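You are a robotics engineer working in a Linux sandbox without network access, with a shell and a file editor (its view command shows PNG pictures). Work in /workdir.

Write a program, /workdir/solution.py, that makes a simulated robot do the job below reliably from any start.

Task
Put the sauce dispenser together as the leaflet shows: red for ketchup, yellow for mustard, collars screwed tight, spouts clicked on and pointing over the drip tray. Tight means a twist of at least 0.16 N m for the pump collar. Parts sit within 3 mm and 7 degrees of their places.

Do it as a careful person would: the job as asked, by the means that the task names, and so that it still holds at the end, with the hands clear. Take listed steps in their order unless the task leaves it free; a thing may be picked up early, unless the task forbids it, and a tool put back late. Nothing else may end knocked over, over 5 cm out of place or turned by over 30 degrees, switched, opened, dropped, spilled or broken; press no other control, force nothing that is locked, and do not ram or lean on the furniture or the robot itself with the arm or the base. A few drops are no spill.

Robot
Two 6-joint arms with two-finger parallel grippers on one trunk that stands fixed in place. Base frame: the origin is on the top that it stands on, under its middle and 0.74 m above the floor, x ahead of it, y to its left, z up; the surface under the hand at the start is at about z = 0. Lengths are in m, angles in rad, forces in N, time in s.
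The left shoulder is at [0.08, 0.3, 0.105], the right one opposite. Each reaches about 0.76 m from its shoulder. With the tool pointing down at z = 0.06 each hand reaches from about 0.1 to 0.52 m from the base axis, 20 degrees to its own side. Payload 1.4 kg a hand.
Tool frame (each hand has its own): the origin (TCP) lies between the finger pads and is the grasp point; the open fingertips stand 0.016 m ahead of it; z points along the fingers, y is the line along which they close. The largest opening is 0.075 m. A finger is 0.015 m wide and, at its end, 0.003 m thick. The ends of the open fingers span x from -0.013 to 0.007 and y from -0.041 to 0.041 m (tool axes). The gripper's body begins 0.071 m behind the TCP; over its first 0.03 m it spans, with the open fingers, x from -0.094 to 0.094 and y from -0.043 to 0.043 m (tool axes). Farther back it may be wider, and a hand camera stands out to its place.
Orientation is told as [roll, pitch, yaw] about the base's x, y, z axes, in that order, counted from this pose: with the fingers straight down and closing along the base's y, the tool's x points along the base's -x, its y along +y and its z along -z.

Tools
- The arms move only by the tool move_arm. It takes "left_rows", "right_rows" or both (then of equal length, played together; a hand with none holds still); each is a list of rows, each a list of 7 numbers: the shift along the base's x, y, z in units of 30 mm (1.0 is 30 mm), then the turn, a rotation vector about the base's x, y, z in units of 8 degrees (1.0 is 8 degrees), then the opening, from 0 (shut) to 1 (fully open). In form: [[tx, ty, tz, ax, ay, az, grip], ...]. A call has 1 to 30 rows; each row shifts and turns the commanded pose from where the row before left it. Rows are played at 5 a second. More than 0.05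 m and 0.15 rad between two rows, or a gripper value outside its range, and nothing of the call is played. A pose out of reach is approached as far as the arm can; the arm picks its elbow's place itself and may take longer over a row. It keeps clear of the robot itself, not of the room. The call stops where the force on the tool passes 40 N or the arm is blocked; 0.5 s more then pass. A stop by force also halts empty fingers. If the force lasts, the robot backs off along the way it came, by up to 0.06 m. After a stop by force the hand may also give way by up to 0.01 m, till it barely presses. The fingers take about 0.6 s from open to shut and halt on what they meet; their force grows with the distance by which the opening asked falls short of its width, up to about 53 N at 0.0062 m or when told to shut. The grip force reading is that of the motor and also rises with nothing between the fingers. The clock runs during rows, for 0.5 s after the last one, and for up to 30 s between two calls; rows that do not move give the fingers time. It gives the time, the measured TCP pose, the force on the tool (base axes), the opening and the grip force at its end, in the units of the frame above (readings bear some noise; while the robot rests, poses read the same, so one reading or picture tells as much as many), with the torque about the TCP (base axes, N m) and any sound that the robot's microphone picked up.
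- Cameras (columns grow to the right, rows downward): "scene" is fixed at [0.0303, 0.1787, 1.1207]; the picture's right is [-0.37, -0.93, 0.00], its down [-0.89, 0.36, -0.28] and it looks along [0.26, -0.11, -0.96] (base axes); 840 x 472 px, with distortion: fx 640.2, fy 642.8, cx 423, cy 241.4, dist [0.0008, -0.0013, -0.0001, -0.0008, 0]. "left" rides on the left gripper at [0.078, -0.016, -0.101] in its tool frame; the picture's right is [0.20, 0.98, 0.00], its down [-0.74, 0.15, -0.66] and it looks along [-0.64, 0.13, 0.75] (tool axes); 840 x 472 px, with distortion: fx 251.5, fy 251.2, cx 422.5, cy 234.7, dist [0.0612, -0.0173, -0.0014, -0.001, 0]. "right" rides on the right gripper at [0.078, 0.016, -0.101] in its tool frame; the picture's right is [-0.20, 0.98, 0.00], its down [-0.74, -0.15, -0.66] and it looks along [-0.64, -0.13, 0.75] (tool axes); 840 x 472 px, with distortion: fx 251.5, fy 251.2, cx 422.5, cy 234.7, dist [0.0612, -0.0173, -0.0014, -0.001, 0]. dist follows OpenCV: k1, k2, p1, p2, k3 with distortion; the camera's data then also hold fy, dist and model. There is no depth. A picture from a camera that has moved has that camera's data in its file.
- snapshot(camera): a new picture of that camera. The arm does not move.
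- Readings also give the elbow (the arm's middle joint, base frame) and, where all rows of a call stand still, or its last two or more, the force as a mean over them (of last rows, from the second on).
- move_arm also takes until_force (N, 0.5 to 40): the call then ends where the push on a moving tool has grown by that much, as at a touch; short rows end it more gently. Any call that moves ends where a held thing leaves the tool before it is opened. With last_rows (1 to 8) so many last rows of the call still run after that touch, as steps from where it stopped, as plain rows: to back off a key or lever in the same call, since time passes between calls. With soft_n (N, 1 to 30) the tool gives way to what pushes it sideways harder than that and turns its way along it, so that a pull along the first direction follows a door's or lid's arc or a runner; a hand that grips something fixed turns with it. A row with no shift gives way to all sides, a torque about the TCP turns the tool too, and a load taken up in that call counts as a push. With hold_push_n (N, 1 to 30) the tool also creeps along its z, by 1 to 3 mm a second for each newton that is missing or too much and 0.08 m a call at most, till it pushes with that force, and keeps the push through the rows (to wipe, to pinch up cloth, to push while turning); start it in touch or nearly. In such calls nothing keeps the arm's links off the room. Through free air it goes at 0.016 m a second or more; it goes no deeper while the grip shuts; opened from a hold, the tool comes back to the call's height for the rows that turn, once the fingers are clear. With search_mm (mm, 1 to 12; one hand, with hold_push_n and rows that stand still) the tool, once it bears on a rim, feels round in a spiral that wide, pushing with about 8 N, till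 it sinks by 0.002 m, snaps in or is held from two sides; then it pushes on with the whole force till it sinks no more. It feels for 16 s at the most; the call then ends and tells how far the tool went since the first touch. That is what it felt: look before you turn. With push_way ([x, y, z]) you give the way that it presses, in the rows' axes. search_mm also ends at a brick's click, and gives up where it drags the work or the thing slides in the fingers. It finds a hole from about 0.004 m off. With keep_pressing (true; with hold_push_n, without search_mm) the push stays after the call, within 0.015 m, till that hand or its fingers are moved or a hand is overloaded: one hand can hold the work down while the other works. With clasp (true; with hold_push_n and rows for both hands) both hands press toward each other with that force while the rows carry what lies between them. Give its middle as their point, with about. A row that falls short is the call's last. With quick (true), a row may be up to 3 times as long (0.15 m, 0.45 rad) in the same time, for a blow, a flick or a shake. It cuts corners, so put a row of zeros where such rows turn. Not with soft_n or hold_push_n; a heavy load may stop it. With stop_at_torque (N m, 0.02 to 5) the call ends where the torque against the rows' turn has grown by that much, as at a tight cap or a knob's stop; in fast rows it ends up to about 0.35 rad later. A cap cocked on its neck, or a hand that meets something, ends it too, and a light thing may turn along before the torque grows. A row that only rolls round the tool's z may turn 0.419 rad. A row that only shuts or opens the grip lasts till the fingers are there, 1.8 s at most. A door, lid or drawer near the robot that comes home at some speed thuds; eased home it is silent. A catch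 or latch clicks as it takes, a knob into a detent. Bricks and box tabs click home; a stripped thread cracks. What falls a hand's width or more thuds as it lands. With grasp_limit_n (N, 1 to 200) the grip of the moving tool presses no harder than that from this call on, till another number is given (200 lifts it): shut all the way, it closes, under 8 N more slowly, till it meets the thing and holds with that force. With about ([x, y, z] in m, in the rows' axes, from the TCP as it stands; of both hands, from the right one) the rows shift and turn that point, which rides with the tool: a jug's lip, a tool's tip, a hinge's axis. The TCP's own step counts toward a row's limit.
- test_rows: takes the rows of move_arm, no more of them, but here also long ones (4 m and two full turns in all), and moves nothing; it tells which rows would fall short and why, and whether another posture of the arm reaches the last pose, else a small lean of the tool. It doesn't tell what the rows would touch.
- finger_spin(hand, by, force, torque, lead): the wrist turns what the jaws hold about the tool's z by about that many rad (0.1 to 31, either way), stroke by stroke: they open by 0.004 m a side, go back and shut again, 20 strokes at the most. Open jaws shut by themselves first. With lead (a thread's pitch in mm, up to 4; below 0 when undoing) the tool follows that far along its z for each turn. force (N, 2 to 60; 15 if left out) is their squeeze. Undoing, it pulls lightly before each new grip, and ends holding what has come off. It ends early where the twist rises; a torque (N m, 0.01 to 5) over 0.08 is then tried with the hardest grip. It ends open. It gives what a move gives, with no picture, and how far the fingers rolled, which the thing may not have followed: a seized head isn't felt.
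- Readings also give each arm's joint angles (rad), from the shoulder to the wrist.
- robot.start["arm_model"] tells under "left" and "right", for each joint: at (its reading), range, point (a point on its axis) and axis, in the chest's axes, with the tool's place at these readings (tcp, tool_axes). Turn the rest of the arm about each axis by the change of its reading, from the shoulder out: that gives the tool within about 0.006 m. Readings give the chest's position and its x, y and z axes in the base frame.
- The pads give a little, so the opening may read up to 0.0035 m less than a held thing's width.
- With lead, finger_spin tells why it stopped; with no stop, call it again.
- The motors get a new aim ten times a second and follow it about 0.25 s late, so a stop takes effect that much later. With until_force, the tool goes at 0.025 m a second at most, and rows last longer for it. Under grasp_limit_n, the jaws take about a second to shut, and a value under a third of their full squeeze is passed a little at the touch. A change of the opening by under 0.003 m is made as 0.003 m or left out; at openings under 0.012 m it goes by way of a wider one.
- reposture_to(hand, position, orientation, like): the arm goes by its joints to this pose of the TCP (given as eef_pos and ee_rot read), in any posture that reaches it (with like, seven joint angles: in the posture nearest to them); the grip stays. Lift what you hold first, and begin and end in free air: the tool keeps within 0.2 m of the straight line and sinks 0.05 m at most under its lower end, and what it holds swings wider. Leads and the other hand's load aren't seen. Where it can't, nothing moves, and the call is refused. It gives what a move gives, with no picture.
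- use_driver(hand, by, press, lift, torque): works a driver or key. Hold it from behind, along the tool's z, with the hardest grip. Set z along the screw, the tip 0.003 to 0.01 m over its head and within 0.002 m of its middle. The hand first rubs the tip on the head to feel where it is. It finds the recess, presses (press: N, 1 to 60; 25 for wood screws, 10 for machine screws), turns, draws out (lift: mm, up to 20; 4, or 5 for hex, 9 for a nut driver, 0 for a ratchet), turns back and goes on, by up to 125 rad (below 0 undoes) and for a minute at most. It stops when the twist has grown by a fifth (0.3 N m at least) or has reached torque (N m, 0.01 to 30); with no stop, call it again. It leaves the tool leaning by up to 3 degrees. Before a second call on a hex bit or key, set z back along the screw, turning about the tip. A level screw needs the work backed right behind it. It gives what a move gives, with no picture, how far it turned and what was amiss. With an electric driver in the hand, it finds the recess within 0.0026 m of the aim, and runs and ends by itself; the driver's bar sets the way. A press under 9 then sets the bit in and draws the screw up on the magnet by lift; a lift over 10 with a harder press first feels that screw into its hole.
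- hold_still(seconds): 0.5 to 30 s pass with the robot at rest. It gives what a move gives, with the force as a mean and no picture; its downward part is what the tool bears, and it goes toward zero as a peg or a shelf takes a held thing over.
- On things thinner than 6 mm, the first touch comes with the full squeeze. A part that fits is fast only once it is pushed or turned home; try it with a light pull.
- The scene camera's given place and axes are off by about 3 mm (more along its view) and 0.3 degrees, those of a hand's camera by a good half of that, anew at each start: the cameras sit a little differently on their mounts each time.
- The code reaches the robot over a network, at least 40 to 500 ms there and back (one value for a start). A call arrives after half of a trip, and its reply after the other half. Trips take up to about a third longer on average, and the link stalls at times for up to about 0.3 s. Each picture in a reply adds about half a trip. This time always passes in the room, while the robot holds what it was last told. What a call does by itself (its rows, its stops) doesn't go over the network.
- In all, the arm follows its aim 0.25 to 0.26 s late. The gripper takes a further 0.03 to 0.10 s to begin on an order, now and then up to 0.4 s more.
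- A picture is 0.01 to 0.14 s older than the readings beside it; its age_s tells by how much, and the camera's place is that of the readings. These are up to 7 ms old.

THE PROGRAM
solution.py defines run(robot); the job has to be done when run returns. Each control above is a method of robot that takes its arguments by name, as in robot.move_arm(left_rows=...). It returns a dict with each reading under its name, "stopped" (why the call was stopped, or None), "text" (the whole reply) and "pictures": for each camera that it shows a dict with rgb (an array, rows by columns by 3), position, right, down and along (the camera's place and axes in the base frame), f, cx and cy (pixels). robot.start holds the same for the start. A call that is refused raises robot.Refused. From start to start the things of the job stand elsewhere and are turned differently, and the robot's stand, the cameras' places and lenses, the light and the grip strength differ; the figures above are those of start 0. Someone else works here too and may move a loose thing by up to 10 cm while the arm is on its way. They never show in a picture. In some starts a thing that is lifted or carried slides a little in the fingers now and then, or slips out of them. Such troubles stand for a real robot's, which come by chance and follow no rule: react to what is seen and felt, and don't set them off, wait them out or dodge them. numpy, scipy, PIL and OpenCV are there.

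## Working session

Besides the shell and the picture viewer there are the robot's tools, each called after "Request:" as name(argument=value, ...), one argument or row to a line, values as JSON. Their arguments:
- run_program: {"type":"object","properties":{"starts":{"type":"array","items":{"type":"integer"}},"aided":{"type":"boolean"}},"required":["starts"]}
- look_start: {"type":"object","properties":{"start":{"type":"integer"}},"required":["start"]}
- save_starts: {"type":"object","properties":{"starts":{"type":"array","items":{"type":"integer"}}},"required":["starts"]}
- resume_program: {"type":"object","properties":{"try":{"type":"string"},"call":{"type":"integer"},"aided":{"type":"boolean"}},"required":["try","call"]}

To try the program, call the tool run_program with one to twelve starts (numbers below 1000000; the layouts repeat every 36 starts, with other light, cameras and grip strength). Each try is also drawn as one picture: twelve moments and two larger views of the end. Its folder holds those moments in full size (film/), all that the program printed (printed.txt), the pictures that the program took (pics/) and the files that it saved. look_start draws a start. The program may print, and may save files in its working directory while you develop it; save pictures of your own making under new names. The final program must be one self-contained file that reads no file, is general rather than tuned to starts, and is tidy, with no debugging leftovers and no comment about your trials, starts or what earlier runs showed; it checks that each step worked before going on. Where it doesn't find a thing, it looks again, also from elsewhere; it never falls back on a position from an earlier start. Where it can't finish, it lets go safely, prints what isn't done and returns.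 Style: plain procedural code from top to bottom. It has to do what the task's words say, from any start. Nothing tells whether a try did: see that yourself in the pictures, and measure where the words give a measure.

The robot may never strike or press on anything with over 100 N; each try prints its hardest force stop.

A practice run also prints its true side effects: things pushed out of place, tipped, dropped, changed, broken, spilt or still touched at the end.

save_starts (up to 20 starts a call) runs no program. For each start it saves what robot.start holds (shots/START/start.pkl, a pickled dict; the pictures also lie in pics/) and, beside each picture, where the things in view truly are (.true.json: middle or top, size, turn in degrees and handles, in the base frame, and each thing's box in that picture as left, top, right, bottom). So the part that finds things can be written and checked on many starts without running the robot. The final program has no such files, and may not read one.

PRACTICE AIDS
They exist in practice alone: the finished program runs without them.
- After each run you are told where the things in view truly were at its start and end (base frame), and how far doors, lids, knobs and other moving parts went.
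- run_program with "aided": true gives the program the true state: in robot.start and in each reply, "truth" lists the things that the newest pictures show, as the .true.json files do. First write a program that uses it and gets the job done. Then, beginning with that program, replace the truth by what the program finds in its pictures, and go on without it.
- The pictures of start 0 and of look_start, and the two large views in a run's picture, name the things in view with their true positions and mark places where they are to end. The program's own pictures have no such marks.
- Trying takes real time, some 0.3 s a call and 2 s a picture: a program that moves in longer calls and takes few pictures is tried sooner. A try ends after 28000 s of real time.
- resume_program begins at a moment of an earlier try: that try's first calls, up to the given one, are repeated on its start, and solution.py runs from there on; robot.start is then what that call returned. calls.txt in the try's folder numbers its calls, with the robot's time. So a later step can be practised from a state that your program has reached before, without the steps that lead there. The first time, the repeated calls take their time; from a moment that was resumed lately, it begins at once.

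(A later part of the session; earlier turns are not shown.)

```bash
cd /workdir && cat src/f_plan.py src/g_find.py
```

```text
# ---------------------------------------------------------------- keeping clear

CELL, MAP_CORNER, MAP_SIZE = 0.01, np.array([0, -0.9, 0.005]), (100, 180, 36)
VOXELS = np.stack(np.indices(MAP_SIZE), -1) * CELL + MAP_CORNER
SURFACE_BALLS = {kind: np.insert(outline(kind, np.array([1, 0.3, 0.5]))[0][::5], 3, 2 * MM, axis=1) for kind in SHAPES}


def gap_to_things(centres, radii, skip=None):
    """For each ball, the gap to the nearest thing on the table; gaps over 6 cm aren't told apart."""
    radii = np.broadcast_to(radii, centres.shape[:-1])
    cells = np.clip(np.round((centres - MAP_CORNER) / CELL).astype(int), 0, np.subtract(MAP_SIZE, 1))
    gap = S.room[tuple(np.moveaxis(cells, -1, 0))] + norm(centres - MAP_CORNER - cells * CELL, axis=-1) - CELL - radii
    for thing in S.things:
        near = norm(centres - middle_of(thing), axis=-1) < RADIUS[thing.kind] + radii + 0.06
        if thing is not skip and thing.state != "held" and near.any():
            gap[near] = np.minimum(gap[near], distance_to(thing.kind, apply(inv(thing.T), centres[near])) - radii[near])
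    return np.minimum(gap, 0.06)


def gap_between(centres, radii, others, other_radii):
    squares = (centres ** 2).sum(-1)[..., None] - 2 * centres @ np.swapaxes(others, -1, -2) + (others ** 2).sum(-1)[..., None, :]
    return (np.sqrt(np.maximum(squares, 0)) - radii[:, None] - other_radii).min((-1, -2))


def gap_to_arm(hand, q, centres, radii, count=None):
    """The gap between balls and the given arm, or its first so many balls."""
    others, sizes = arm_balls(hand, q, hand_balls(hand, FULL_OPENING))
    return gap_between(centres, radii, others[:count], sizes[:count])


def clearance(hand, q, opening, skip=None, other_arm=False, at_work=False):
    """For each row of joint readings, the least gap between the arm (with what it holds) and all else.

    at_work, what it holds is left out, and the nearness of the table counts for less.
    """
    on_tool, held = hand_balls(hand, opening), S.held[hand]
    on_tool[2 * len(FINGER_BALLS):, 3] += 5 * MM
    if held and not at_work:
        on_tool = np.vstack([on_tool, np.c_[apply(held.in_hand, SURFACE_BALLS[held.kind][:, :3]), SURFACE_BALLS[held.kind][:, 3]]])
    centres, radii = arm_balls(hand, q, on_tool)
    gap = gap_between(centres[:, ARM_BALL_COUNT:], radii[ARM_BALL_COUNT:], centres[:, :6], radii[:6] + 15 * MM)
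    centres, radii = centres[:, 2:], radii[2:]
    gap = np.minimum(gap, gap_between(centres, radii, TRUNK_BALLS[:, :3], TRUNK_BALLS[:, 3] + 8 * MM))
    gap = np.minimum(gap, gap_to_arm(OTHER[hand], S.q[OTHER[hand]], centres, radii + 40 * MM, 2))
    if other_arm:
        gap = np.minimum(gap, gap_to_arm(OTHER[hand], S.q[OTHER[hand]], centres, radii + 25 * MM))
    over_table = (centres[..., 2] - radii + 2 * MM) * (4 if at_work else 1)
    return np.minimum(gap, np.minimum(over_table, gap_to_things(centres, radii, skip)).min(1))


def leg(a, b):
    return np.linspace(a, b, int(abs((b - a) * [1.5, 1.5, 1, 0.7, 0.6, 0.4]).max() / 0.04) + 2)


TUCKED = np.array([0, -0.75, 1.75, 1.2, 0, 0])
JOINT_LIFTS = np.pad([[0, 0], [-0.15, 0], [-0.2, 0.15], [-0.35, 0], [-0.45, 0.35], [-0.6, 0], [0, -0.3], [-0.2, -0.4], [-0.8, 0.4],
                      [-1, 0.3], [-1.3, 0.6]], ((0, 0), (1, 3)))
TOOL_LIFTS = shift(*np.array([[0, 0, 30], [0, 0, 60], [0, 0, 95], [0, 0, 130], [-50, 0, 20], [-50, 0, 70],
                              [30, 0, 120], [-30, 0, 120], [0, 30, 120], [0, -30, 120]]).T * MM)


def ways_out(hand, q):
    """Joint readings that may lie in freer air than q."""
    lifted = joints_for(hand, TOOL_LIFTS @ tool_at(hand, q))
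    return np.clip(np.vstack([q + JOINT_LIFTS, lifted[joint_room(lifted) > 0], np.r_[q[0], TUCKED[1:]]]),
                   np.minimum(JOINT_LOW + 0.05, q), np.maximum(JOINT_HIGH - 0.05, q))


def drop_risk(hand, q):
    """A part is best carried low, and well within reach."""
    place = tool_at(hand, q)[:, :3, 3] - base_of(hand)
    return 5 * place[:, 2] + 10 * np.maximum(norm(place[:, :2], axis=1) - 0.45, 0)


def find_path(hand, goal):
    """Joint readings that lead to the goal through free air, or None."""
    start = S.q[hand]
    ends = np.array([start, goal])
    places, gaps = tool_at(hand, ends)[:, :3, 3], clearance(hand, ends, S.opening[hand], other_arm=True)
    gaps[1] = max(gaps[1], -4 * MM)
    outs, ins = ways_out(hand, start), ways_out(hand, goal)
    costs = norm(outs - start, axis=1)[:, None] + norm(outs[:, None] - ins, axis=2) + norm(ins - goal, axis=1)
    if S.held[hand]:
        costs += drop_risk(hand, outs)[:, None] + drop_risk(hand, ins)
    pairs = [(outs[k // len(ins)], ins[k % len(ins)]) for k in np.argsort(costs, axis=None)]
    for margin in (30 * MM, 15 * MM, 6 * MM, 2 * MM):
        checked = {}

        def free(a, b):
            key = a.tobytes() + b.tobytes()
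            if key not in checked:
                path = leg(a, b)
                away = norm(tool_at(hand, path)[:, None, :3, 3] - places, axis=2)
                needed = np.minimum(margin, (gaps - 3 * MM + away * margin / 0.12).min(1))
                checked[key] = (clearance(hand, path, S.opening[hand], other_arm=True) >= needed).all()
            return checked[key]

        for a, b in pairs:
            if free(start, a) and free(b, goal) and free(a, b):
                return [a, b, goal]
    return None


def travel(hand, goal):
    """Takes the arm to the given joint readings, round what is in the way; gently if it carries something."""
    resync(hand)
    corners_of_path = find_path(hand, goal) if joint_room(goal) > -0.03 else None
    if corners_of_path is None:
        return False
    path, before = [], S.q[hand]
    for q in corners_of_path:
        if norm(q - before) > 1e-6:
            count = len(leg(before, q)) // 2 + 2 if S.held[hand] else 2
            path += [before + (q - before) * share for share in (*np.linspace(0.06, 0.94, count), 1)]
            before = q
    arrived = not path or follow(hand, path)
    S.synced[hand] = False  # the command drifts in long, fast moves
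    return arrived


SWINGS = (0.9, 0.5, 1.3, 0, -0.4)


def tucked(hand, swing):
    return TUCKED + [swing * SIDE[hand], 0, 0, 0, 0, 0]


def park(hand, swings=SWINGS):
    """Folds the arm up, out of the other one's and the scene camera's way."""
    for swing in swings:
        goal = tucked(hand, swing)
        if abs(S.q[hand] - goal).max() < 0.1:
            return True
        if clearance(hand, goal[None], S.opening[hand], other_arm=True)[0] > 30 * MM and travel(hand, goal):
            return True
    return False


def make_way(hand, *tools):
    """Parks the other arm where it leaves this one room for the given tool poses."""
    other, balls = OTHER[hand], arm_balls(hand, joints_for(hand, np.array(tools)), hand_balls(hand, FULL_OPENING))
    park(other, sorted(SWINGS + (1.7,), key=lambda swing: -min(gap_to_arm(other, tucked(other, swing), *balls).min(), 70 * MM)))


# ---------------------------------------------------------------- finding things

WANTED = [("dispenser", None), ("tray", None), ("plunger", "red"), ("plunger", "yellow"), ("spout", "red"), ("spout", "yellow"),
          ("rest", None)] + [(kind, None) for kind in ("collar", "barrel", "ball", "spring") for _ in range(2)]
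TONES = {"dispenser": "plain", "tray": "dark", "collar": "dark", "barrel": "light", "rest": "light", "spring": "plain", "ball": "plain"}
HEADINGS = {"dispenser": np.arange(0, 360, 30), "spout": np.arange(0, 360, 8), "tray": np.arange(0, 180, 12), "rest": np.arange(0, 180, 20)}
GRID_STEP, REST_TOP = 4 * MM, 14 * MM
DISPENSER_TOP = HULLS["dispenser"][0][HULLS["dispenser"][0][:, 2] > 89 * MM]
SEARCH_GRID = np.stack(np.meshgrid(np.arange(-0.16, 0.92, GRID_STEP), np.arange(-0.85, 0.85, GRID_STEP), [0], indexing="ij"), -1)[:, :, 0]
IN_REACH = np.minimum(*[norm(SEARCH_GRID - base_of(hand), axis=2) for hand in SIDE]) < 0.85
WORK_AREA = SEARCH_GRID[70:190:4, 90:340:4].reshape(-1, 3)


def ramp(values, low, high):
    return np.clip((values - low) / (high - low), 0, 1)


def tones(view):
    """For each tone, how much each pixel has it, as against the blue of the table."""
    if view.tones is None:
        red, green, blue = np.moveaxis(np.log(view.image + 6), -1, 0)
        measures = np.array([red - blue, red - green, green - blue, (red + green + blue) / 3])
        pixels = project(view, WORK_AREA)
        pixels = pixels[~at_pixels(view.robot, pixels, True) & ~in_the_way(view, WORK_AREA, None)]
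        samples = np.array([at_pixels(m, pixels) for m in measures]) if len(pixels) > 30 else measures[:, ~view.robot]
        table = np.median(samples[:, samples[0] <= np.median(samples[0])], axis=1)
        warmth, redness, yellowness, brightness = measures - table[:, None, None]
        red, yellow = ramp(redness, 0.5, 0.8), ramp(yellowness, 0.55, 0.95)
        grey = 1 - np.maximum(red, yellow)
        dark = grey * ramp(-brightness, 0.2, 0.6) * ramp(warmth, 0.05, 0.2)
        other = np.maximum(ramp(warmth, 0.08, 0.28), ramp(-brightness, 0.6, 1.0))
        view.tones = {"red": red * (1 - yellow), "yellow": yellow, "other": other, "plain": grey * other, "dark": dark,
                      "light": grey * other * ramp(brightness, -0.5, 0.1)}
        view.tones = {name: tone.astype(np.float16) for name, tone in view.tones.items()}
    return view.tones


def silhouettes(view, kind, T):
    """The pixels of the corners of each convex piece of a part."""
    if kind == "ball":
        centre = apply(T, MIDDLE[kind])
        return [project(view, centre + mirrored_horizon(view.T[:3, 3] - centre) * MIDDLE[kind][2])]
    hulls = [points[depth_in(view, points) > 4 * MM] for points in (apply(T, hull) for hull in HULLS[kind])]
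    return [project(view, points) for points in hulls if len(points)]


def off_white(view, rest):
    """The pixels of the ball rest's top without its holes, and how much each pixel differs from that top's white."""
    top, holes = np.zeros((2, *view.robot.shape), np.uint8)
    paint(top, project(view, apply(rest.T, CORNERS * [0.049, 0.019, 0] + [0, 0, REST_TOP])))
    for x in (-25 * MM, 25 * MM):
        paint(holes, project(view, apply(rest.T, CIRCLE * 7 * MM + [x, 0, REST_TOP])))
    top, brightness = top > holes, np.log(view.image.mean(2) + 6)
    return top, np.where(top, ramp(np.median(brightness[top]) - brightness, 0.08, 0.3), 1) if top.any() else 1


def mask_known(views, sought=None):
    """Marks as free the pixels that show neither the robot nor a known thing.

    For a ball, the top of its rest is like the table; for a tray that was lost, the dispenser's ledge is.
    """
    for view in views:
        mask, unlike = view.robot.astype(np.uint8), None
        for thing in sorted(S.things, key=lambda thing: thing.kind != "rest"):
            if thing is not sought and depth_in(view, middle_of(thing)) > 15 * MM - RADIUS[thing.kind]:
                for k, pixels in enumerate(silhouettes(view, thing.kind, thing.T)):
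                    if not (k == 1 and thing is S.dispenser and sought and sought.kind == "tray" and sought.may_lie):
                        paint(mask, pixels)
                if thing.kind == "rest" and sought and sought.kind == "ball":
                    top, unlike = off_white(view, thing)
                    mask[top & ~view.robot] = 0
        view.free = cv2.dilate(mask, np.ones((3, 3))) == 0
        view.tone, view.other = (tones(view)[name] for name in ((sought.colour or TONES[sought.kind]) if sought else "other", "other"))
        if unlike is not None:
            view.tone, view.other = np.float16(view.tone * unlike), np.float16(view.other * unlike)


def likeness(view, thing, T):
    """How well the thing's silhouette at T, in its tone, stands out from the table; and how much of it is in sight."""
    if depth_in(view, apply(T, POINTS[thing.kind])).min() < 15 * MM:
        return 0.0, 0.0
    pieces = silhouettes(view, thing.kind, T)
    pixels = np.vstack(pieces)
    rim = int(np.clip(4 * MM * view.f[0] / norm(T[:3, 3] - view.T[:3, 3]), 2, 6))
    low, high = pixels.min(0).astype(int) - rim - 2, pixels.max(0).astype(int) + rim + 3
    (x0, y0), (x1, y1) = np.maximum(low, 0), np.minimum(high, view.free.shape[::-1])
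    if min(x1 - x0, y1 - y0) < 3 or (high - low).max() > 1200:
        return 0.0, 0.0
    mask = np.zeros((high - low)[::-1], np.uint8)
    for piece in pieces:
        paint(mask, piece - low)
    window, inner = np.s_[y0:y1, x0:x1], np.s_[y0 - low[1]:y1 - low[1], x0 - low[0]:x1 - low[0]]
    if thing.kind == "dispenser":  # its sides may mirror the table, so its top counts for more
        paint(mask, project(view, apply(T, DISPENSER_TOP)) - low, 4)
    inside = mask[inner] * view.free[window]
    around = ((cv2.dilate(mask, np.ones((2 * rim + 1,) * 2)) > 0) & (mask == 0))[inner] & view.free[window]
    if min(inside.sum(), around.sum()) < 12:
        return 0.0, 0.0
    tone, other = np.float32(view.tone[window]), np.float32(view.other[window])
    return np.average(tone, weights=inside) - (0.6 * tone[around] + 0.4 * other[around]).mean(), inside.sum() / mask.sum()


def evidence(views, thing, T):
    """The likeness over all pictures, and how much of the thing they show in all."""
    scores, shares = np.array([likeness(view, thing, T) for view in views]).T
    return scores @ shares / (shares.sum() + 0.25), shares.sum()


def climb(views, thing, T):
    """Shifts and turns the pose on the table till the silhouette fits best."""
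    best = evidence(views, thing, T)[0]
    for size in np.array([16, 8, 4, 2, 1]) * MM:
        for _ in range(8 if size < RADIUS[thing.kind] / 2 else 0):
            steps, frame = np.array([-size, size]), shift(*apply(T, MIDDLE[thing.kind])) @ turn("z", heading(T))
            moves = [*shift(x=steps), *shift(y=steps)]
            if thing.kind in HEADINGS or lying(T):
                moves += [*turn("z", steps / RADIUS[thing.kind])]
            trials = frame @ np.array(moves) @ inv(frame) @ T
            merits = [evidence(views, thing, trial)[0] for trial in trials]
            if max(merits) <= best:
                break
            best, T = max(merits), trials[np.argmax(merits)]
    return T


def from_above(views, layers_of, height):
    """The layers of all pictures, laid on the search grid at that height and averaged; and last, where any picture shows it."""
    sums = 0
    for view in views:
        layers = np.dstack([*layers_of(view), np.ones_like(view.free)])
        pixels = project(view, SEARCH_GRID + [0, 0, height]).astype(np.float32)
        sums = sums + cv2.remap(np.float32(layers * view.free[..., None]), pixels, None, cv2.INTER_LINEAR)
    return np.moveaxis(sums / np.maximum(sums[..., -1:], 1), -1, 0)


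def peaks_of(response, size):
    peaks = (response == cv2.dilate(response, np.ones((2 * int(size) + 3,) * 2))) & (response > 0.08) & IN_REACH
    return SEARCH_GRID[peaks][np.argsort(-response[peaks])]


def ruled_out(thing, place):
    """Whether a close look has shown that no such thing is there."""
    return any(kind == thing.kind and norm((place - ghost)[:2]) < 0.025 for kind, ghost in S.ghosts)


def blobs(views, thing):
    """Places on the table where patches of the thing's tone and about its size show."""
    height = 0.09 if thing.kind == "dispenser" else MIDDLE[thing.kind][2]
    tone, other, seen = from_above(views, lambda view: (view.tone, view.tone if thing.colour else view.other), height)
    width = np.ptp(POINTS[thing.kind][:, :2], axis=0).min() / GRID_STEP
    too_wide = cv2.morphologyEx(np.where(seen < 0.9, 1, other), cv2.MORPH_OPEN, np.ones((int(0.75 * width) * 2 + 5,) * 2))
    size = 0.3 * width
    places = peaks_of(cv2.GaussianBlur(tone * (1 - too_wide), (0, 0), size) - 0.7 * cv2.GaussianBlur(other, (0, 0), 2.5 * size), size)
    return [place for place in places if not ruled_out(thing, place)][:10]


def necks(views):
    """Places where a dark hole in a light top shows, at the height of the dispenser's necks."""
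    dark, light, seen = from_above(views, lambda view: (tones(view)["dark"], tones(view)["light"]), PARTS["barrel"].entry)
    filled = cv2.morphologyEx(cv2.blur(light + 0.4 * (1 - seen), (3, 3)), cv2.MORPH_CLOSE, np.ones((13, 13)))
    return peaks_of(cv2.GaussianBlur(dark * filled, (0, 0), 3) - 0.5 * cv2.GaussianBlur(dark, (0, 0), 9), 5)[:4]


def fit_resting(view, thing, expected, lift=0.01):
    """Fits a thing that rests on a level top to the picture's edges, drawn toward the expected pose. Gives the share confirmed."""
    doubt = [3.5, 3.5, lift, 0.01, 0.01, 5 if thing.kind in HEADINGS or lying(thing.T) else 0.01]
    frame = shift(*apply(expected, MIDDLE[thing.kind]))
    start, thing.T = difference(thing.T @ inv(expected) @ frame, frame), expected
    motion, match = refine(view, [thing], frame, doubt, start, (5, 3, 2, 2) if view.camera == "scene" else (8, 5, 3, 2, 2))
    thing.T = motion @ expected
    return match


def likely_poses(views, thing):
    """Poses on the table, or for a ball on its rest, in which the thing looks more or less like the pictures; the best first."""
    series = [turn("z", HEADINGS.get(thing.kind, np.zeros(1)) * DEG)]
    if thing.may_lie and thing.kind in LYING:
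        series.append(turn("z", np.arange(0, 360, 15) * DEG) @ LYING[thing.kind])
    if thing.may_lie and thing.kind == "collar":
        series.append(UPTURNED_COLLAR[None])
    series = [shift(*place) @ poses for place in blobs(views, thing) for poses in series]
    if thing.kind == "ball":
        series += [rest.T @ shift(np.arange(-48, 49, 6) * MM, y * MM, REST_TOP) for rest in loose("rest") for y in range(-18, 19, 6)]
    if thing.kind == "tray" and thing.may_lie:
        series += [S.dispenser.T @ PLACES["front"] @ shift(z=z * MM)[None] for z in (4, 11)]
    if not thing.may_lie:
        series.append(thing.T[None])
    if thing is S.dispenser:
        series += [shift(*neck) @ spins(10) @ inv(PLACES[place]) for neck in necks(views) for place in LABELS]
    starts = []
    for poses in series:
        merits = np.array([evidence(views, thing, T)[0] for T in poses])
        peaks = (merits >= np.roll(merits, 1)) & (merits >= np.roll(merits, -1)) | (thing is S.dispenser and len(poses) < 20)
        starts += [(merit, T) for merit, T in zip(merits[peaks], poses[peaks]) if merit > 0.1]
    return [T for _, T in sorted(starts, key=lambda start: -start[0])]


def sightings(views, thing):
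    """Poses at which the pictures may show the thing, each with its merit."""
    for rank, start in enumerate(likely_poses(views, thing)[:14 if thing is S.dispenser else 10 if thing.may_lie else 5]):
        thing.T, match = climb(views, thing, start), 0.6
        if thing.kind not in SHINY:
            view = max(views, key=lambda view: detail(view, thing))
            match = fit_resting(view, thing, thing.T)
            if thing is S.dispenser and rank < 5 and match < 0.7:
                match = fit_near(view, thing, thing.T, thing.T, [8, 8, 0.01, 0.01, 0.01, 5], 0.7)
        score = evidence(views, thing, thing.T)[0]
        D.cands.append((thing.kind, thing.colour, score, match, thing.T))  #DEV
        least_score, least_match = {"ball": (0.5, 0), "spring": (0.35, 0), "dispenser": (0.2, 0.55)}.get(thing.kind, (0.27, 0.4))
        apart = all(distance_to(other.kind, apply(inv(other.T), middle_of(thing))) > 3 * MM for other in S.things)
        if score > least_score and match > least_match and (apart or thing is S.dispenser):
            yield score + match, thing.T


def find_nozzle(view, spout):
    """Turns a spout about its cap if the picture has its nozzle clearly elsewhere. Gives the share of the nozzle that shows."""
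    if spout.kind != "spout":
        return 0.0
    mask = view.robot.astype(np.uint8)
    for kind, T in [("spout", spout.T)] + [(t.kind, t.T) for t in S.things if t.kind == "plunger" and t.colour == spout.colour]:
        for pixels in silhouettes(view, kind, T)[:2 if kind == "spout" else None]:
            paint(mask, pixels)
    angles = np.arange(-90, 91) * DEG
    points = apply(spout.T @ turn("z", angles), NOZZLE)
    aside = np.cross(np.gradient(points, axis=1), points - view.T[:3, 3])
    aside *= 8 * MM / norm(aside, axis=2, keepdims=True)
    middle, *sides = (at_pixels(tones(view)[spout.colour], project(view, points + k * aside)) for k in (0, -1, 1))
    in_sight = at_pixels(mask == 0, project(view, points), False) & ~in_the_way(view, points.reshape(-1, 3), spout).reshape(middle.shape)
    shows = (middle - np.maximum(*sides)) * in_sight
    merit = ndimage.gaussian_filter1d((shows - 0.4 * in_sight).mean(1), 1.5)
    best = np.argmax(merit - 0.05 * abs(angles) + 0.2 * (angles == 0))
    D.nozzle = merit[90], merit.max(), angles[merit.argmax()] / DEG  #DEV
    spout.T = spout.T @ turn("z", angles[best])
    return shows[best].mean()


def detail(view, thing):
    """How well a picture shows the thing: the share in sight, weighed by its size there."""
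    return likeness(view, thing, thing.T)[1] ** 2 * view.f[0] / norm(view.T[:3, 3] - thing.T[:3, 3])


def lose(thing, may_lie=True):
    S.things = [other for other in S.things if other is not thing]
    S.missing = [other for other in S.missing if other is not thing] + [thing]
    thing.state, thing.may_lie, thing.sought = "loose", may_lie, False


def loose(kind=None):
    return [thing for thing in S.things if thing.state == "loose" and kind in (None, thing.kind)]


def on_dispenser(thing):
    place = apply(inv(S.dispenser.T), middle_of(thing))
    return thing is not S.dispenser and (abs(place[:2]) < POINTS["dispenser"].max(0)[:2]).all()


def forget_moved(views):
    """Forgets loose things that the pictures contradict."""
    for thing in loose():
        mask_known(views, thing)
        score, seen = evidence(views, thing, thing.T)
        if seen > 0.6 and score < 0.1 and lowest(thing) < 3.5 * MM and not on_dispenser(thing):
            log("  lost", thing.kind, thing.colour, round(score, 2), round(seen, 2), thing.T[:2, 3])  #DEV
            lose(thing)


def look_for(views, thing):
    """Puts a missing thing on the map if the pictures show it."""
    mask_known(views, thing)
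    before, found = thing.T, list(sightings(views, thing))
    thing.T = max(found, key=lambda sighting: sighting[0])[1] if found else before
    if found:
        S.missing = [other for other in S.missing if other is not thing]
        S.things.append(thing)
        clear_room(thing)
        D.found(thing, found)  #DEV


def largest_first(things):
    return sorted(things, key=lambda thing: WANTED.index((thing.kind, thing.colour)))


def update_map(views):
    """Looks in the pictures for all that has moved or is missing."""
    forget_moved(views)
    for thing in largest_first(S.missing):
        look_for(views, thing)
    for thing in S.things:
        if thing.state == "fitted":
            thing.T = S.dispenser.T @ thing.seat


def map_room(views):
    """Maps what else stands on the table: all that no picture sees the table through."""
    hidden, seen = VOXELS[..., 0] > 0.08, np.zeros(MAP_SIZE, bool)
    mask_known(views)
    for view in views:
        table = cv2.erode((view.other < 0.4).astype(np.uint8), np.ones((3, 3)))
        shows = at_pixels(view.free * (1 + table), project(view, VOXELS[hidden]))
        seen[hidden] |= shows == 1
        hidden[hidden] = shows < 2
    set_room(ndimage.binary_opening(np.logical_and.accumulate(hidden & seen, axis=2), np.ones((3, 3, 3))))


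def set_room(filled):
    S.room = ndimage.distance_transform_edt(~filled) * CELL if filled.any() else np.ones(MAP_SIZE)


def clear_room(thing):
    """Takes a thing that has now been found off the map of unknown things."""
    filled = S.room == 0
    own = distance_to(thing.kind, apply(inv(thing.T), VOXELS[filled])) < 25 * MM
    if own.any():
        filled[filled] = ~own
        set_room(ndimage.binary_opening(filled, np.ones((3, 3, 3))))
```

```bash
cd /workdir && cat src/h_calib.py src/i_grasp.py
```

```text
# ---------------------------------------------------------------- calibrating the arms

def landmarks():
    return [t for t in S.things if t.state == "loose" and t.kind not in ("spring", "ball")]


def tool_error(hand, q, calibration):
    return true_links(hand, q, calibration)[-1][:3, 3] - links(hand, q)[-1][:3, 3]


def guess_wrist(hand, views):
    """Tries the wrist's joint offsets on a grid, for those that lay the map best over the pictures' edges."""
    scorers = [(view, *edge_scorer(view, landmarks())) for view in views]

    def calibration_for(offsets):
        calibration = np.r_[0, 0, 0, offsets, np.zeros(9)]
        calibration[6:9] = -tool_error(hand, S.home[hand], calibration)
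        return calibration

    def merit(calibration):
        total = 0
        for view, points, rate in scorers:
            view.T = camera_at(hand, view.q, calibration)
            total += rate(project(view, points))
        return total

    best = np.zeros(3)
    for steps in (np.arange(-7.5, 7.6, 1.5), np.arange(-1, 1.1, 0.5)):
        grid = best + np.array(np.meshgrid(steps, steps, steps)).reshape(3, -1).T * DEG
        best = max(grid, key=lambda offsets: merit(calibration_for(offsets)) - norm(offsets))
    return calibration_for(best)


def adjust_all(views, reaches):
    """Fits the arms, the scene camera and the things' places to all pictures together.

    Gives for each picture the share of the expected edges that it confirms.
    """
    things = landmarks()
    first = {"left": 0, "right": 15, "scene": 30, "things": 36, "views": 36 + 3 * len(things)}
    doubt = np.r_[ARM_DOUBT, ARM_DOUBT, [4 * MM] * 3, [0.3 * DEG] * 3, [10 * MM, 10 * MM, 5 * DEG] * len(things),
                  ([0.5 * MM] * 3 + [0.15 * DEG] * 3) * len(views)]
    belief = np.diag(doubt ** -2.0)
    for hand in SIDE:  # at the start, the tool is about where it is read
        J = np.zeros((3, len(doubt)))
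        J[:, first[hand]:first[hand] + 15] = np.array([tool_error(hand, S.home[hand], e) - tool_error(hand, S.home[hand], 0 * e)
                                                       for e in np.eye(15) * 1e-5]).T / 1e-5
        belief += J.T @ J / (4 * MM) ** 2
    x = np.zeros(len(doubt))
    x[:36] = np.r_[S.calibration["left"], S.calibration["right"], S.scene_error]
    before = [thing.T for thing in things]

    def camera(k, x):
        view, at = views[k], first[views[k].camera]
        if view.camera == "scene":
            return nudged(view.given, x[at:at + 6])
        return nudged(camera_at(view.camera, view.q, x[at:at + 15]), x[first["views"] + 6 * k:][:6])

    for reach in reaches:
        blocks, matches = [], []
        for k, view in enumerate(views):
            view.T = camera(k, x)
            columns = np.r_[first[view.camera] + np.arange(6 if view.camera == "scene" else 15), first["views"] + 6 * k + np.arange(6)]
            moves = np.array([difference(camera(k, x + 1e-5 * (np.arange(len(x)) == c)), view.T) for c in columns]).T / 1e-5
            within = min(reach, 3) if view.camera == "scene" else reach
            found = [(n, edge_terms(view, thing, thing.T[:3, 3], within)) for n, thing in enumerate(things)]
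            found = [(n, terms) for n, terms in found if terms]
            for n, terms in found:
                lever = things[n].T[:3, 3] - view.T[:3, 3]
                J = -terms.J @ np.vstack([moves[:3] + np.cross(moves[3:].T, lever).T, moves[3:]])
                blocks.append((terms, within, np.c_[J, terms.J[:, [0, 1, 5]]], np.r_[columns, first["things"] + 3 * n + np.arange(3)]))
            matches.append(confirmed([terms for _, terms in found]))
        step = np.zeros(len(x))
        for _ in range(4):
            H, g = belief.copy(), -belief @ x
            for terms, within, J, columns in blocks:
                weighted = J.T * robust(terms, terms.offsets - J @ step[columns], within) * 0.3
                H[np.ix_(columns, columns)] += weighted @ J
                g[columns] += weighted @ terms.offsets
            step = np.linalg.solve(H, g)
        x += step
        for n, thing in enumerate(things):
            dx, dy, spin = x[first["things"] + 3 * n:][:3]
            thing.T = nudged(before[n], np.array([dx, dy, 0, 0, 0, spin]))
    S.calibration, S.scene_error = {"left": x[:15], "right": x[15:30]}, x[30:36]
    return matches


def lookout(hand, swing, out, height, tilt, roll=0):
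    """Joint readings, one or none, that hold the hand in free air at that place, tilted outward by that much or a little more."""
    T = shift(*base_of(hand)) @ turn("z", swing) @ shift(out, 0, height) @ turn("y", -(tilt + np.arange(0, 25, 5)) * DEG)
    q = joints_for(hand, T @ DOWN @ turn("z", -roll * SIDE[hand] * DEG))
    q = q[joint_room(q) > 0.06][:1]
    return list(q[clearance(hand, q, FULL_OPENING) > 30 * MM]) if len(q) else []


def lookouts(hand, target):
    """Joint readings from which the hand's camera sees the target from above, in varied postures."""
    toward = target[:2] - base_of(hand)[:2]
    near = np.clip(norm(toward) - 0.16, 0.14, 0.4)
    for swing, out, *rest in ((0, 0, 0.25, 20, 0), (0.45, 0.08, 0.22, 25, -55), (-0.45, 0.08, 0.22, 25, 55), (0.15, 0.12, 0.22, 30, -10),
                              (-0.3, -0.05, 0.2, 10, 10), (0.5, 0, 0.2, 15, 0), (0, -0.08, 0.3, 30, 30), (0.2, -0.1, 0.26, 20, -30)):
        yield from lookout(hand, np.arctan2(toward[1], toward[0]) + swing * SIDE[hand], max(near + out, 0.14), *rest)


def panorama(hand):
    """Joint readings from which the hand's camera sees the whole table, from high up near the arm's base."""
    for swing in (0.95, 0.1, -0.75):
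        yield from lookout(hand, swing * SIDE[hand], 0.17, 0.28, 35)


def pictures_from(hand, stations, count):
    views, S.slack[hand] = [], np.eye(4)
    for q in stations:
        if len(views) < count and travel(hand, q):
            views.append(look(hand))
    return views


def calibrate(views, stations):
    """Adds each hand's pictures from its stations to the views, and calibrates both arms on them all."""
    for hand in SIDE:
        views += pictures_from(hand, stations(hand), 5)
        park(hand)
        S.calibration[hand] = guess_wrist(hand, [view for view in views if view.camera == hand])
    matches = adjust_all(views, (10, 7, 5, 3, 2, 2))
    log("calibration", np.round(matches, 2))  #DEV
    log("  ", {h: (np.round(c[:6] / DEG, 2), np.round(c[6:12] / MM, 1)) for h, c in S.calibration.items()})  #DEV


# ---------------------------------------------------------------- choosing grasps

TILTS = np.arange(-57, 91, 3) * DEG
BACK_OFF, LIFT = 45 * MM, 35 * MM


def spins(step, first=0, end=360):
    return turn("z", np.arange(first, end, step) * DEG)


def grips(places, tilts=TILTS, pad=(1, 0, 8)):
    """Tool poses with the pad on each place (a frame on the part, closing along its y), at each tilt."""
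    tools = turn("y", -tilts) @ DOWN @ shift(*np.multiply(pad, -MM))
    return (np.reshape(places, (-1, 1, 4, 4)) @ tools).reshape(-1, 4, 4)


def part(kind, width, holds, alike, seat, entry, release, capture, force=200, slop=(1.5, 0.7, 1.5, 0.5, 2, 0.01), room=30):
    """How a part is handled.

    holds: tool poses in its frame. alike: the turns that leave it as it is.
    seat, entry, release: the height of its foot when it is home, where it meets its place, and where it is let go.
    capture: how far off it may be and still go in. slop: how it may shift and turn in the grip.
    room: by how much the fingers open beyond its width, unless the place is cramped.
    """
    others = hand_balls("left", width * MM)[2 * len(FINGER_BALLS):]
    holds = holds[(distance_to(kind, apply(holds, others[:, :3])) - others[:, 3]).min(1) > 0]
    return kind, SimpleNamespace(width=width * MM, wide=min((width + room) * MM, FULL_OPENING), narrow=(width + 12) * MM,
                                 holds=holds, alike=alike, seat=seat * MM, entry=entry * MM, release=release * MM,
                                 capture=capture * MM, force=force, slop=slop)


ROUND = spins(6)
TRAY_HOLDS = grips([shift(0, -23 * MM, 19 * MM) @ spin @ shift(x * MM) for spin in spins(180) for x in (-30, -45, -60, -75)]
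                   + [shift(93 * MM, 0, 19 * MM) @ spin for spin in spins(180, 90)], TILTS[TILTS > -16 * DEG])
SPOUT_HOLDS = grips(shift(z=14 * MM) @ np.r_[spins(10, 50, 131), spins(10, 250, 291)], TILTS[TILTS > -37 * DEG])
SPOUT_HOLDS = SPOUT_HOLDS[distance_to("spout", apply(SPOUT_HOLDS, hand_balls("left", 36 * MM)[:, :3])).min(1) > 1.5 * MM]
COLLAR_HOLDS = np.r_[grips(shift(z=34 * MM)), grips(shift(z=9 * MM), np.r_[120:151:3, -150:-119:3] * DEG)]  # the latter turn it over
BALL_TURNS = (ROUND[:, None] @ shift(z=9.5 * MM) @ turn("y", -TILTS[TILTS > -37 * DEG]) @ shift(z=-9.5 * MM)).reshape(-1, 4, 4)
PARTS = dict([
    part("tray", 2, TRAY_HOLDS, spins(180), 4, 13, 5, 2.5, slop=(1.5, 0.7, 1.5, 2, 2, 0.7), room=20),
    part("barrel", 36, grips(shift(z=93 * MM)), ROUND, 29, 104, 31, 2.4),
    part("ball", 19, grips(shift(z=9.5 * MM), np.zeros(1), (1, 0, 9.5)), BALL_TURNS, 33.5, 128, 132.5, 4, force=25, room=22),
    part("spring", 26, grips(shift(z=32 * MM)), ROUND, 55, 126, 108, 1.1, slop=(2, 1, 2, 1, 1, 0.01)),
    part("plunger", 13, grips(shift(z=68 * MM)), ROUND, 95, 126, 97, 2.4),
    part("collar", 47.4, COLLAR_HOLDS, ROUND, 92, 139, 102, 2.2),
    part("spout", 34, SPOUT_HOLDS, spins(360), 163, 175, 164, 1.5, slop=(1.5, 0.7, 1.5, 0.5, 2, 2)),
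])
BARREL_MOUTH = 110 * MM  # the height of the collar's foot where its bore meets the barrel
ROD_TOP = PARTS["spout"].entry


def approach_height(kind):
    """Where a part's foot comes to before it goes down to its place; a collar has to clear the rod."""
    return (ROD_TOP if kind == "collar" else PARTS[kind].entry) + 16 * MM


def strain(hand, tools, opening, skip):
    """How awkward each tool pose is; infinite where the hand can't go."""
    q = joints_for(hand, tools)
    room, cost = joint_room(q), np.full(len(tools), np.inf)
    can = room > 0.035
    if can.any():
        gap = clearance(hand, q[can], opening, skip, at_work=True)
        reach = norm(tools[can, :2, 3] - base_of(hand)[:2], axis=1)
        awkward = 0.03 / room[can] + 0.006 / (np.maximum(gap, 0) + 0.003) + 0.3 * q[can, 4] ** 2 + 0.05 * q[can, 5] ** 2 + reach ** 2
        blind = gap_to_things(apply(tools[can], np.linspace(0.3, 0.9, 8)[:, None] * S.mount[hand][:3, 3]), 0, skip).min(1) < 0
        cost[can] = np.where(gap > -4 * MM, awkward + 4 * ramp(-gap, 0, 4 * MM) + 4 * blind, np.inf)
    return cost


def stand_offs(hand, tools, opening, skip):
    """For each tool pose, where the hand best waits before closing in (back along its fingers, or above), and the strain there."""
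    back, above = tools @ shift(z=-BACK_OFF), shift(z=BACK_OFF) @ tools
    costs = strain(hand, back, opening, skip), strain(hand, above, opening, skip) + 0.5
    return np.where((costs[0] <= costs[1])[:, None, None], back, above), np.minimum(*costs)


def stand_off(hand, tool, skip=None):
    return stand_offs(hand, tool[None], S.opening[hand], skip)[0][0]


def ways_to_hold(hand, thing, T, rise, holds):
    """For each hold of the thing at pose T: the cost of its best version, and that tool pose.

    The hand must also be able to back off, and to lift the thing by rise.
    """
    how = PARTS[thing.kind]
    tools = (T @ how.alike[:, None] @ holds).reshape(-1, 4, 4)
    cost = 0.5 * np.arccos(-tools[:, 2, 2].clip(-1, 1)) ** 2
    for failed in S.failed:
        cost += (failed.hand == hand) * (np.minimum(*[norm(tools - T, axis=(1, 2)) for T in (failed.take, failed.put)]) < 0.45)

    def strain_with(opening):
        total = strain(hand, tools, opening, thing)
        can = np.isfinite(total)
        total[can] += strain(hand, shift(z=rise) @ tools[can], how.width, thing) + stand_offs(hand, tools[can], opening, thing)[1]
        return total / 2

    wide = strain_with(how.wide)
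    cost = (cost + (wide if wide.min() < 3 else np.minimum(wide, strain_with(how.narrow) + 2))).reshape(len(how.alike), -1)
    best = cost.argmin(0), np.arange(cost.shape[1])
    off_centre = norm(holds[:, :2, 3], axis=1) ** 2 * 100 * (thing.kind == "tray")
    return cost[best] + off_centre, tools.reshape(*cost.shape, 4, 4)[best]


def opening_at(hand, thing, tool):
    how = PARTS[thing.kind]
    wide, narrow = (strain(hand, tool[None], opening, thing)[0] for opening in (how.wide, how.narrow))
    return how.narrow if wide > narrow + 2 else how.wide


def options(thing, T, rise=LIFT):
    return {hand: ways_to_hold(hand, thing, T, rise, PARTS[thing.kind].holds) for hand in SIDE}


def easiest(ways):
    return min(ways[hand][0].min() for hand in SIDE)


def options_at_place(thing, goal):
    """options() for fitting the thing. The tray goes in by a steep hold on its long wall, with its front dipped."""
    ways = options(thing, goal, approach_height(thing.kind) - PARTS[thing.kind].release)
    for hand, (cost, tools) in ways.items() if thing.kind == "tray" else []:
        edge = goal @ shift(y=POINTS["tray"][:, 1].min())
        dipped = shift(z=5 * MM) @ edge @ turn("x", 10 * DEG) @ inv(edge) @ tools
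        cost += np.minimum(strain(hand, dipped, 0, thing) / 2, 4) + np.where(abs(TRAY_HOLDS[:, 1, 1]) > 0.5, 0, np.inf)
        cost += 6 * ramp(np.arccos(-tools[:, 2, 2].clip(-1, 1)), 30 * DEG, 60 * DEG)
    return ways


def cheapest(thing, take, put, goal):
    """The best plan for one hand to take the thing and put it at the goal, from the options for each."""
    hand = min(SIDE, key=lambda hand: (take[hand][0] + put[hand][0]).min())
    costs = take[hand][0] + put[hand][0]
    k = costs.argmin()
    return SimpleNamespace(thing=thing, hand=hand, cost=costs[k], take=take[hand][1][k], put=put[hand][1][k], goal=goal)


def free_spots(thing):
    """Poses in which the thing can be set down well clear of all else, the handiest first."""
    places = np.array([[x, y, 0] for x in np.arange(0.16, 0.53, 0.04) for y in np.arange(-0.52, 0.53, 0.04)])
    gap = gap_to_things(places + [0, 0, 0.015], np.ptp(POINTS[thing.kind][:, :2], axis=0).min() / 2, thing)
    reach = np.array([norm(places - base_of(hand), axis=1) for hand in SIDE])
    merit = 4 * gap - np.maximum(reach.max(0), 0.36) - 3 * np.maximum(0.22 - reach.min(0), 0)
    chosen = []
    for place in places[np.argsort(-merit)][np.sort(-merit) < 1]:
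        if len(chosen) < 14 and all(norm(place - other) > 0.07 for other in chosen):
            poses = spins(45, 0, {"spout": 360, "tray": 180}.get(thing.kind, 1))
            poses = shift(*place) @ (np.r_[poses, spins(60) @ LYING[thing.kind]] if thing.kind in LYING and lying(thing.T) else poses)
            poses = poses[gap_to_things(apply(poses, SURFACE_BALLS[thing.kind][:, :3]), 0, thing).min(1) > 25 * MM]
            chosen += [place] * bool(len(poses))
            yield from poses


def plan_detour(thing, take, put):
    """The best move to a spot on the table from which a hand can bring the thing to its place. Its cost counts both moves."""
    plans = []
    for spot in free_spots(thing):
        there = options(thing, spot)
        plans.append(cheapest(thing, take, there, spot))
        plans[-1].cost += 1 + min(cheapest(thing, there, put, None).cost, 20 + easiest(there))
    return plans


def plan_clearing(thing):
    """Moves that set aside a part which keeps the hands from the thing."""
    plans, everything = [], S.things
    for other in loose():
        if other.kind in PARTS and 0 < norm(middle_of(other) - middle_of(thing)) < 0.28:
            S.things = [t for t in everything if t is not other]
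            freed = easiest(options(thing, thing.T))
            S.things = everything
            if freed < easiest(options(thing, thing.T)) - 2:
                take = options(other, other.T)
                for spot in free_spots(other):
                    if norm(spot[:3, 3] - thing.T[:3, 3]) > 0.25:
                        plans.append(cheapest(other, take, options(other, spot), spot))
                        plans[-1].cost += 3 + freed
    return plans


def plan_toward(things, goal):
    """The best plan to bring one of the things to the goal, or on its way there."""
    ways = [(thing, options(thing, thing.T), options_at_place(thing, goal)) for thing in things]
    plans = [cheapest(*way, goal) for way in ways]
    if min(plan.cost for plan in plans) > 6:
        plans += [plan for way in ways if np.isfinite(easiest(way[1])) for plan in plan_detour(*way)]
        plans += [plan for thing, take, _ in ways if easiest(take) > 4 for plan in plan_clearing(thing)]
    plan = min(plans, key=lambda plan: plan.cost)
    plan.direct = plan.goal is goal
    return plan


def plan_move(things, place):
    """plan_toward() the place. If no hand can put a spout on straight, it goes on turned aside, to be aimed later."""
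    kind, plans = things[0].kind, []
    for aside in (0, -15, 15, -30, 30, -50, 50) if kind == "spout" else (0,):
        if all(plan.cost > 15 for plan in plans):
            plans.append(plan_toward(things, S.dispenser.T @ PLACES[place] @ shift(z=PARTS[kind].release) @ turn("z", aside * DEG)))
            plans[-1].aside = turn("z", aside * DEG)
    return min(plans, key=lambda plan: plan.cost)
```

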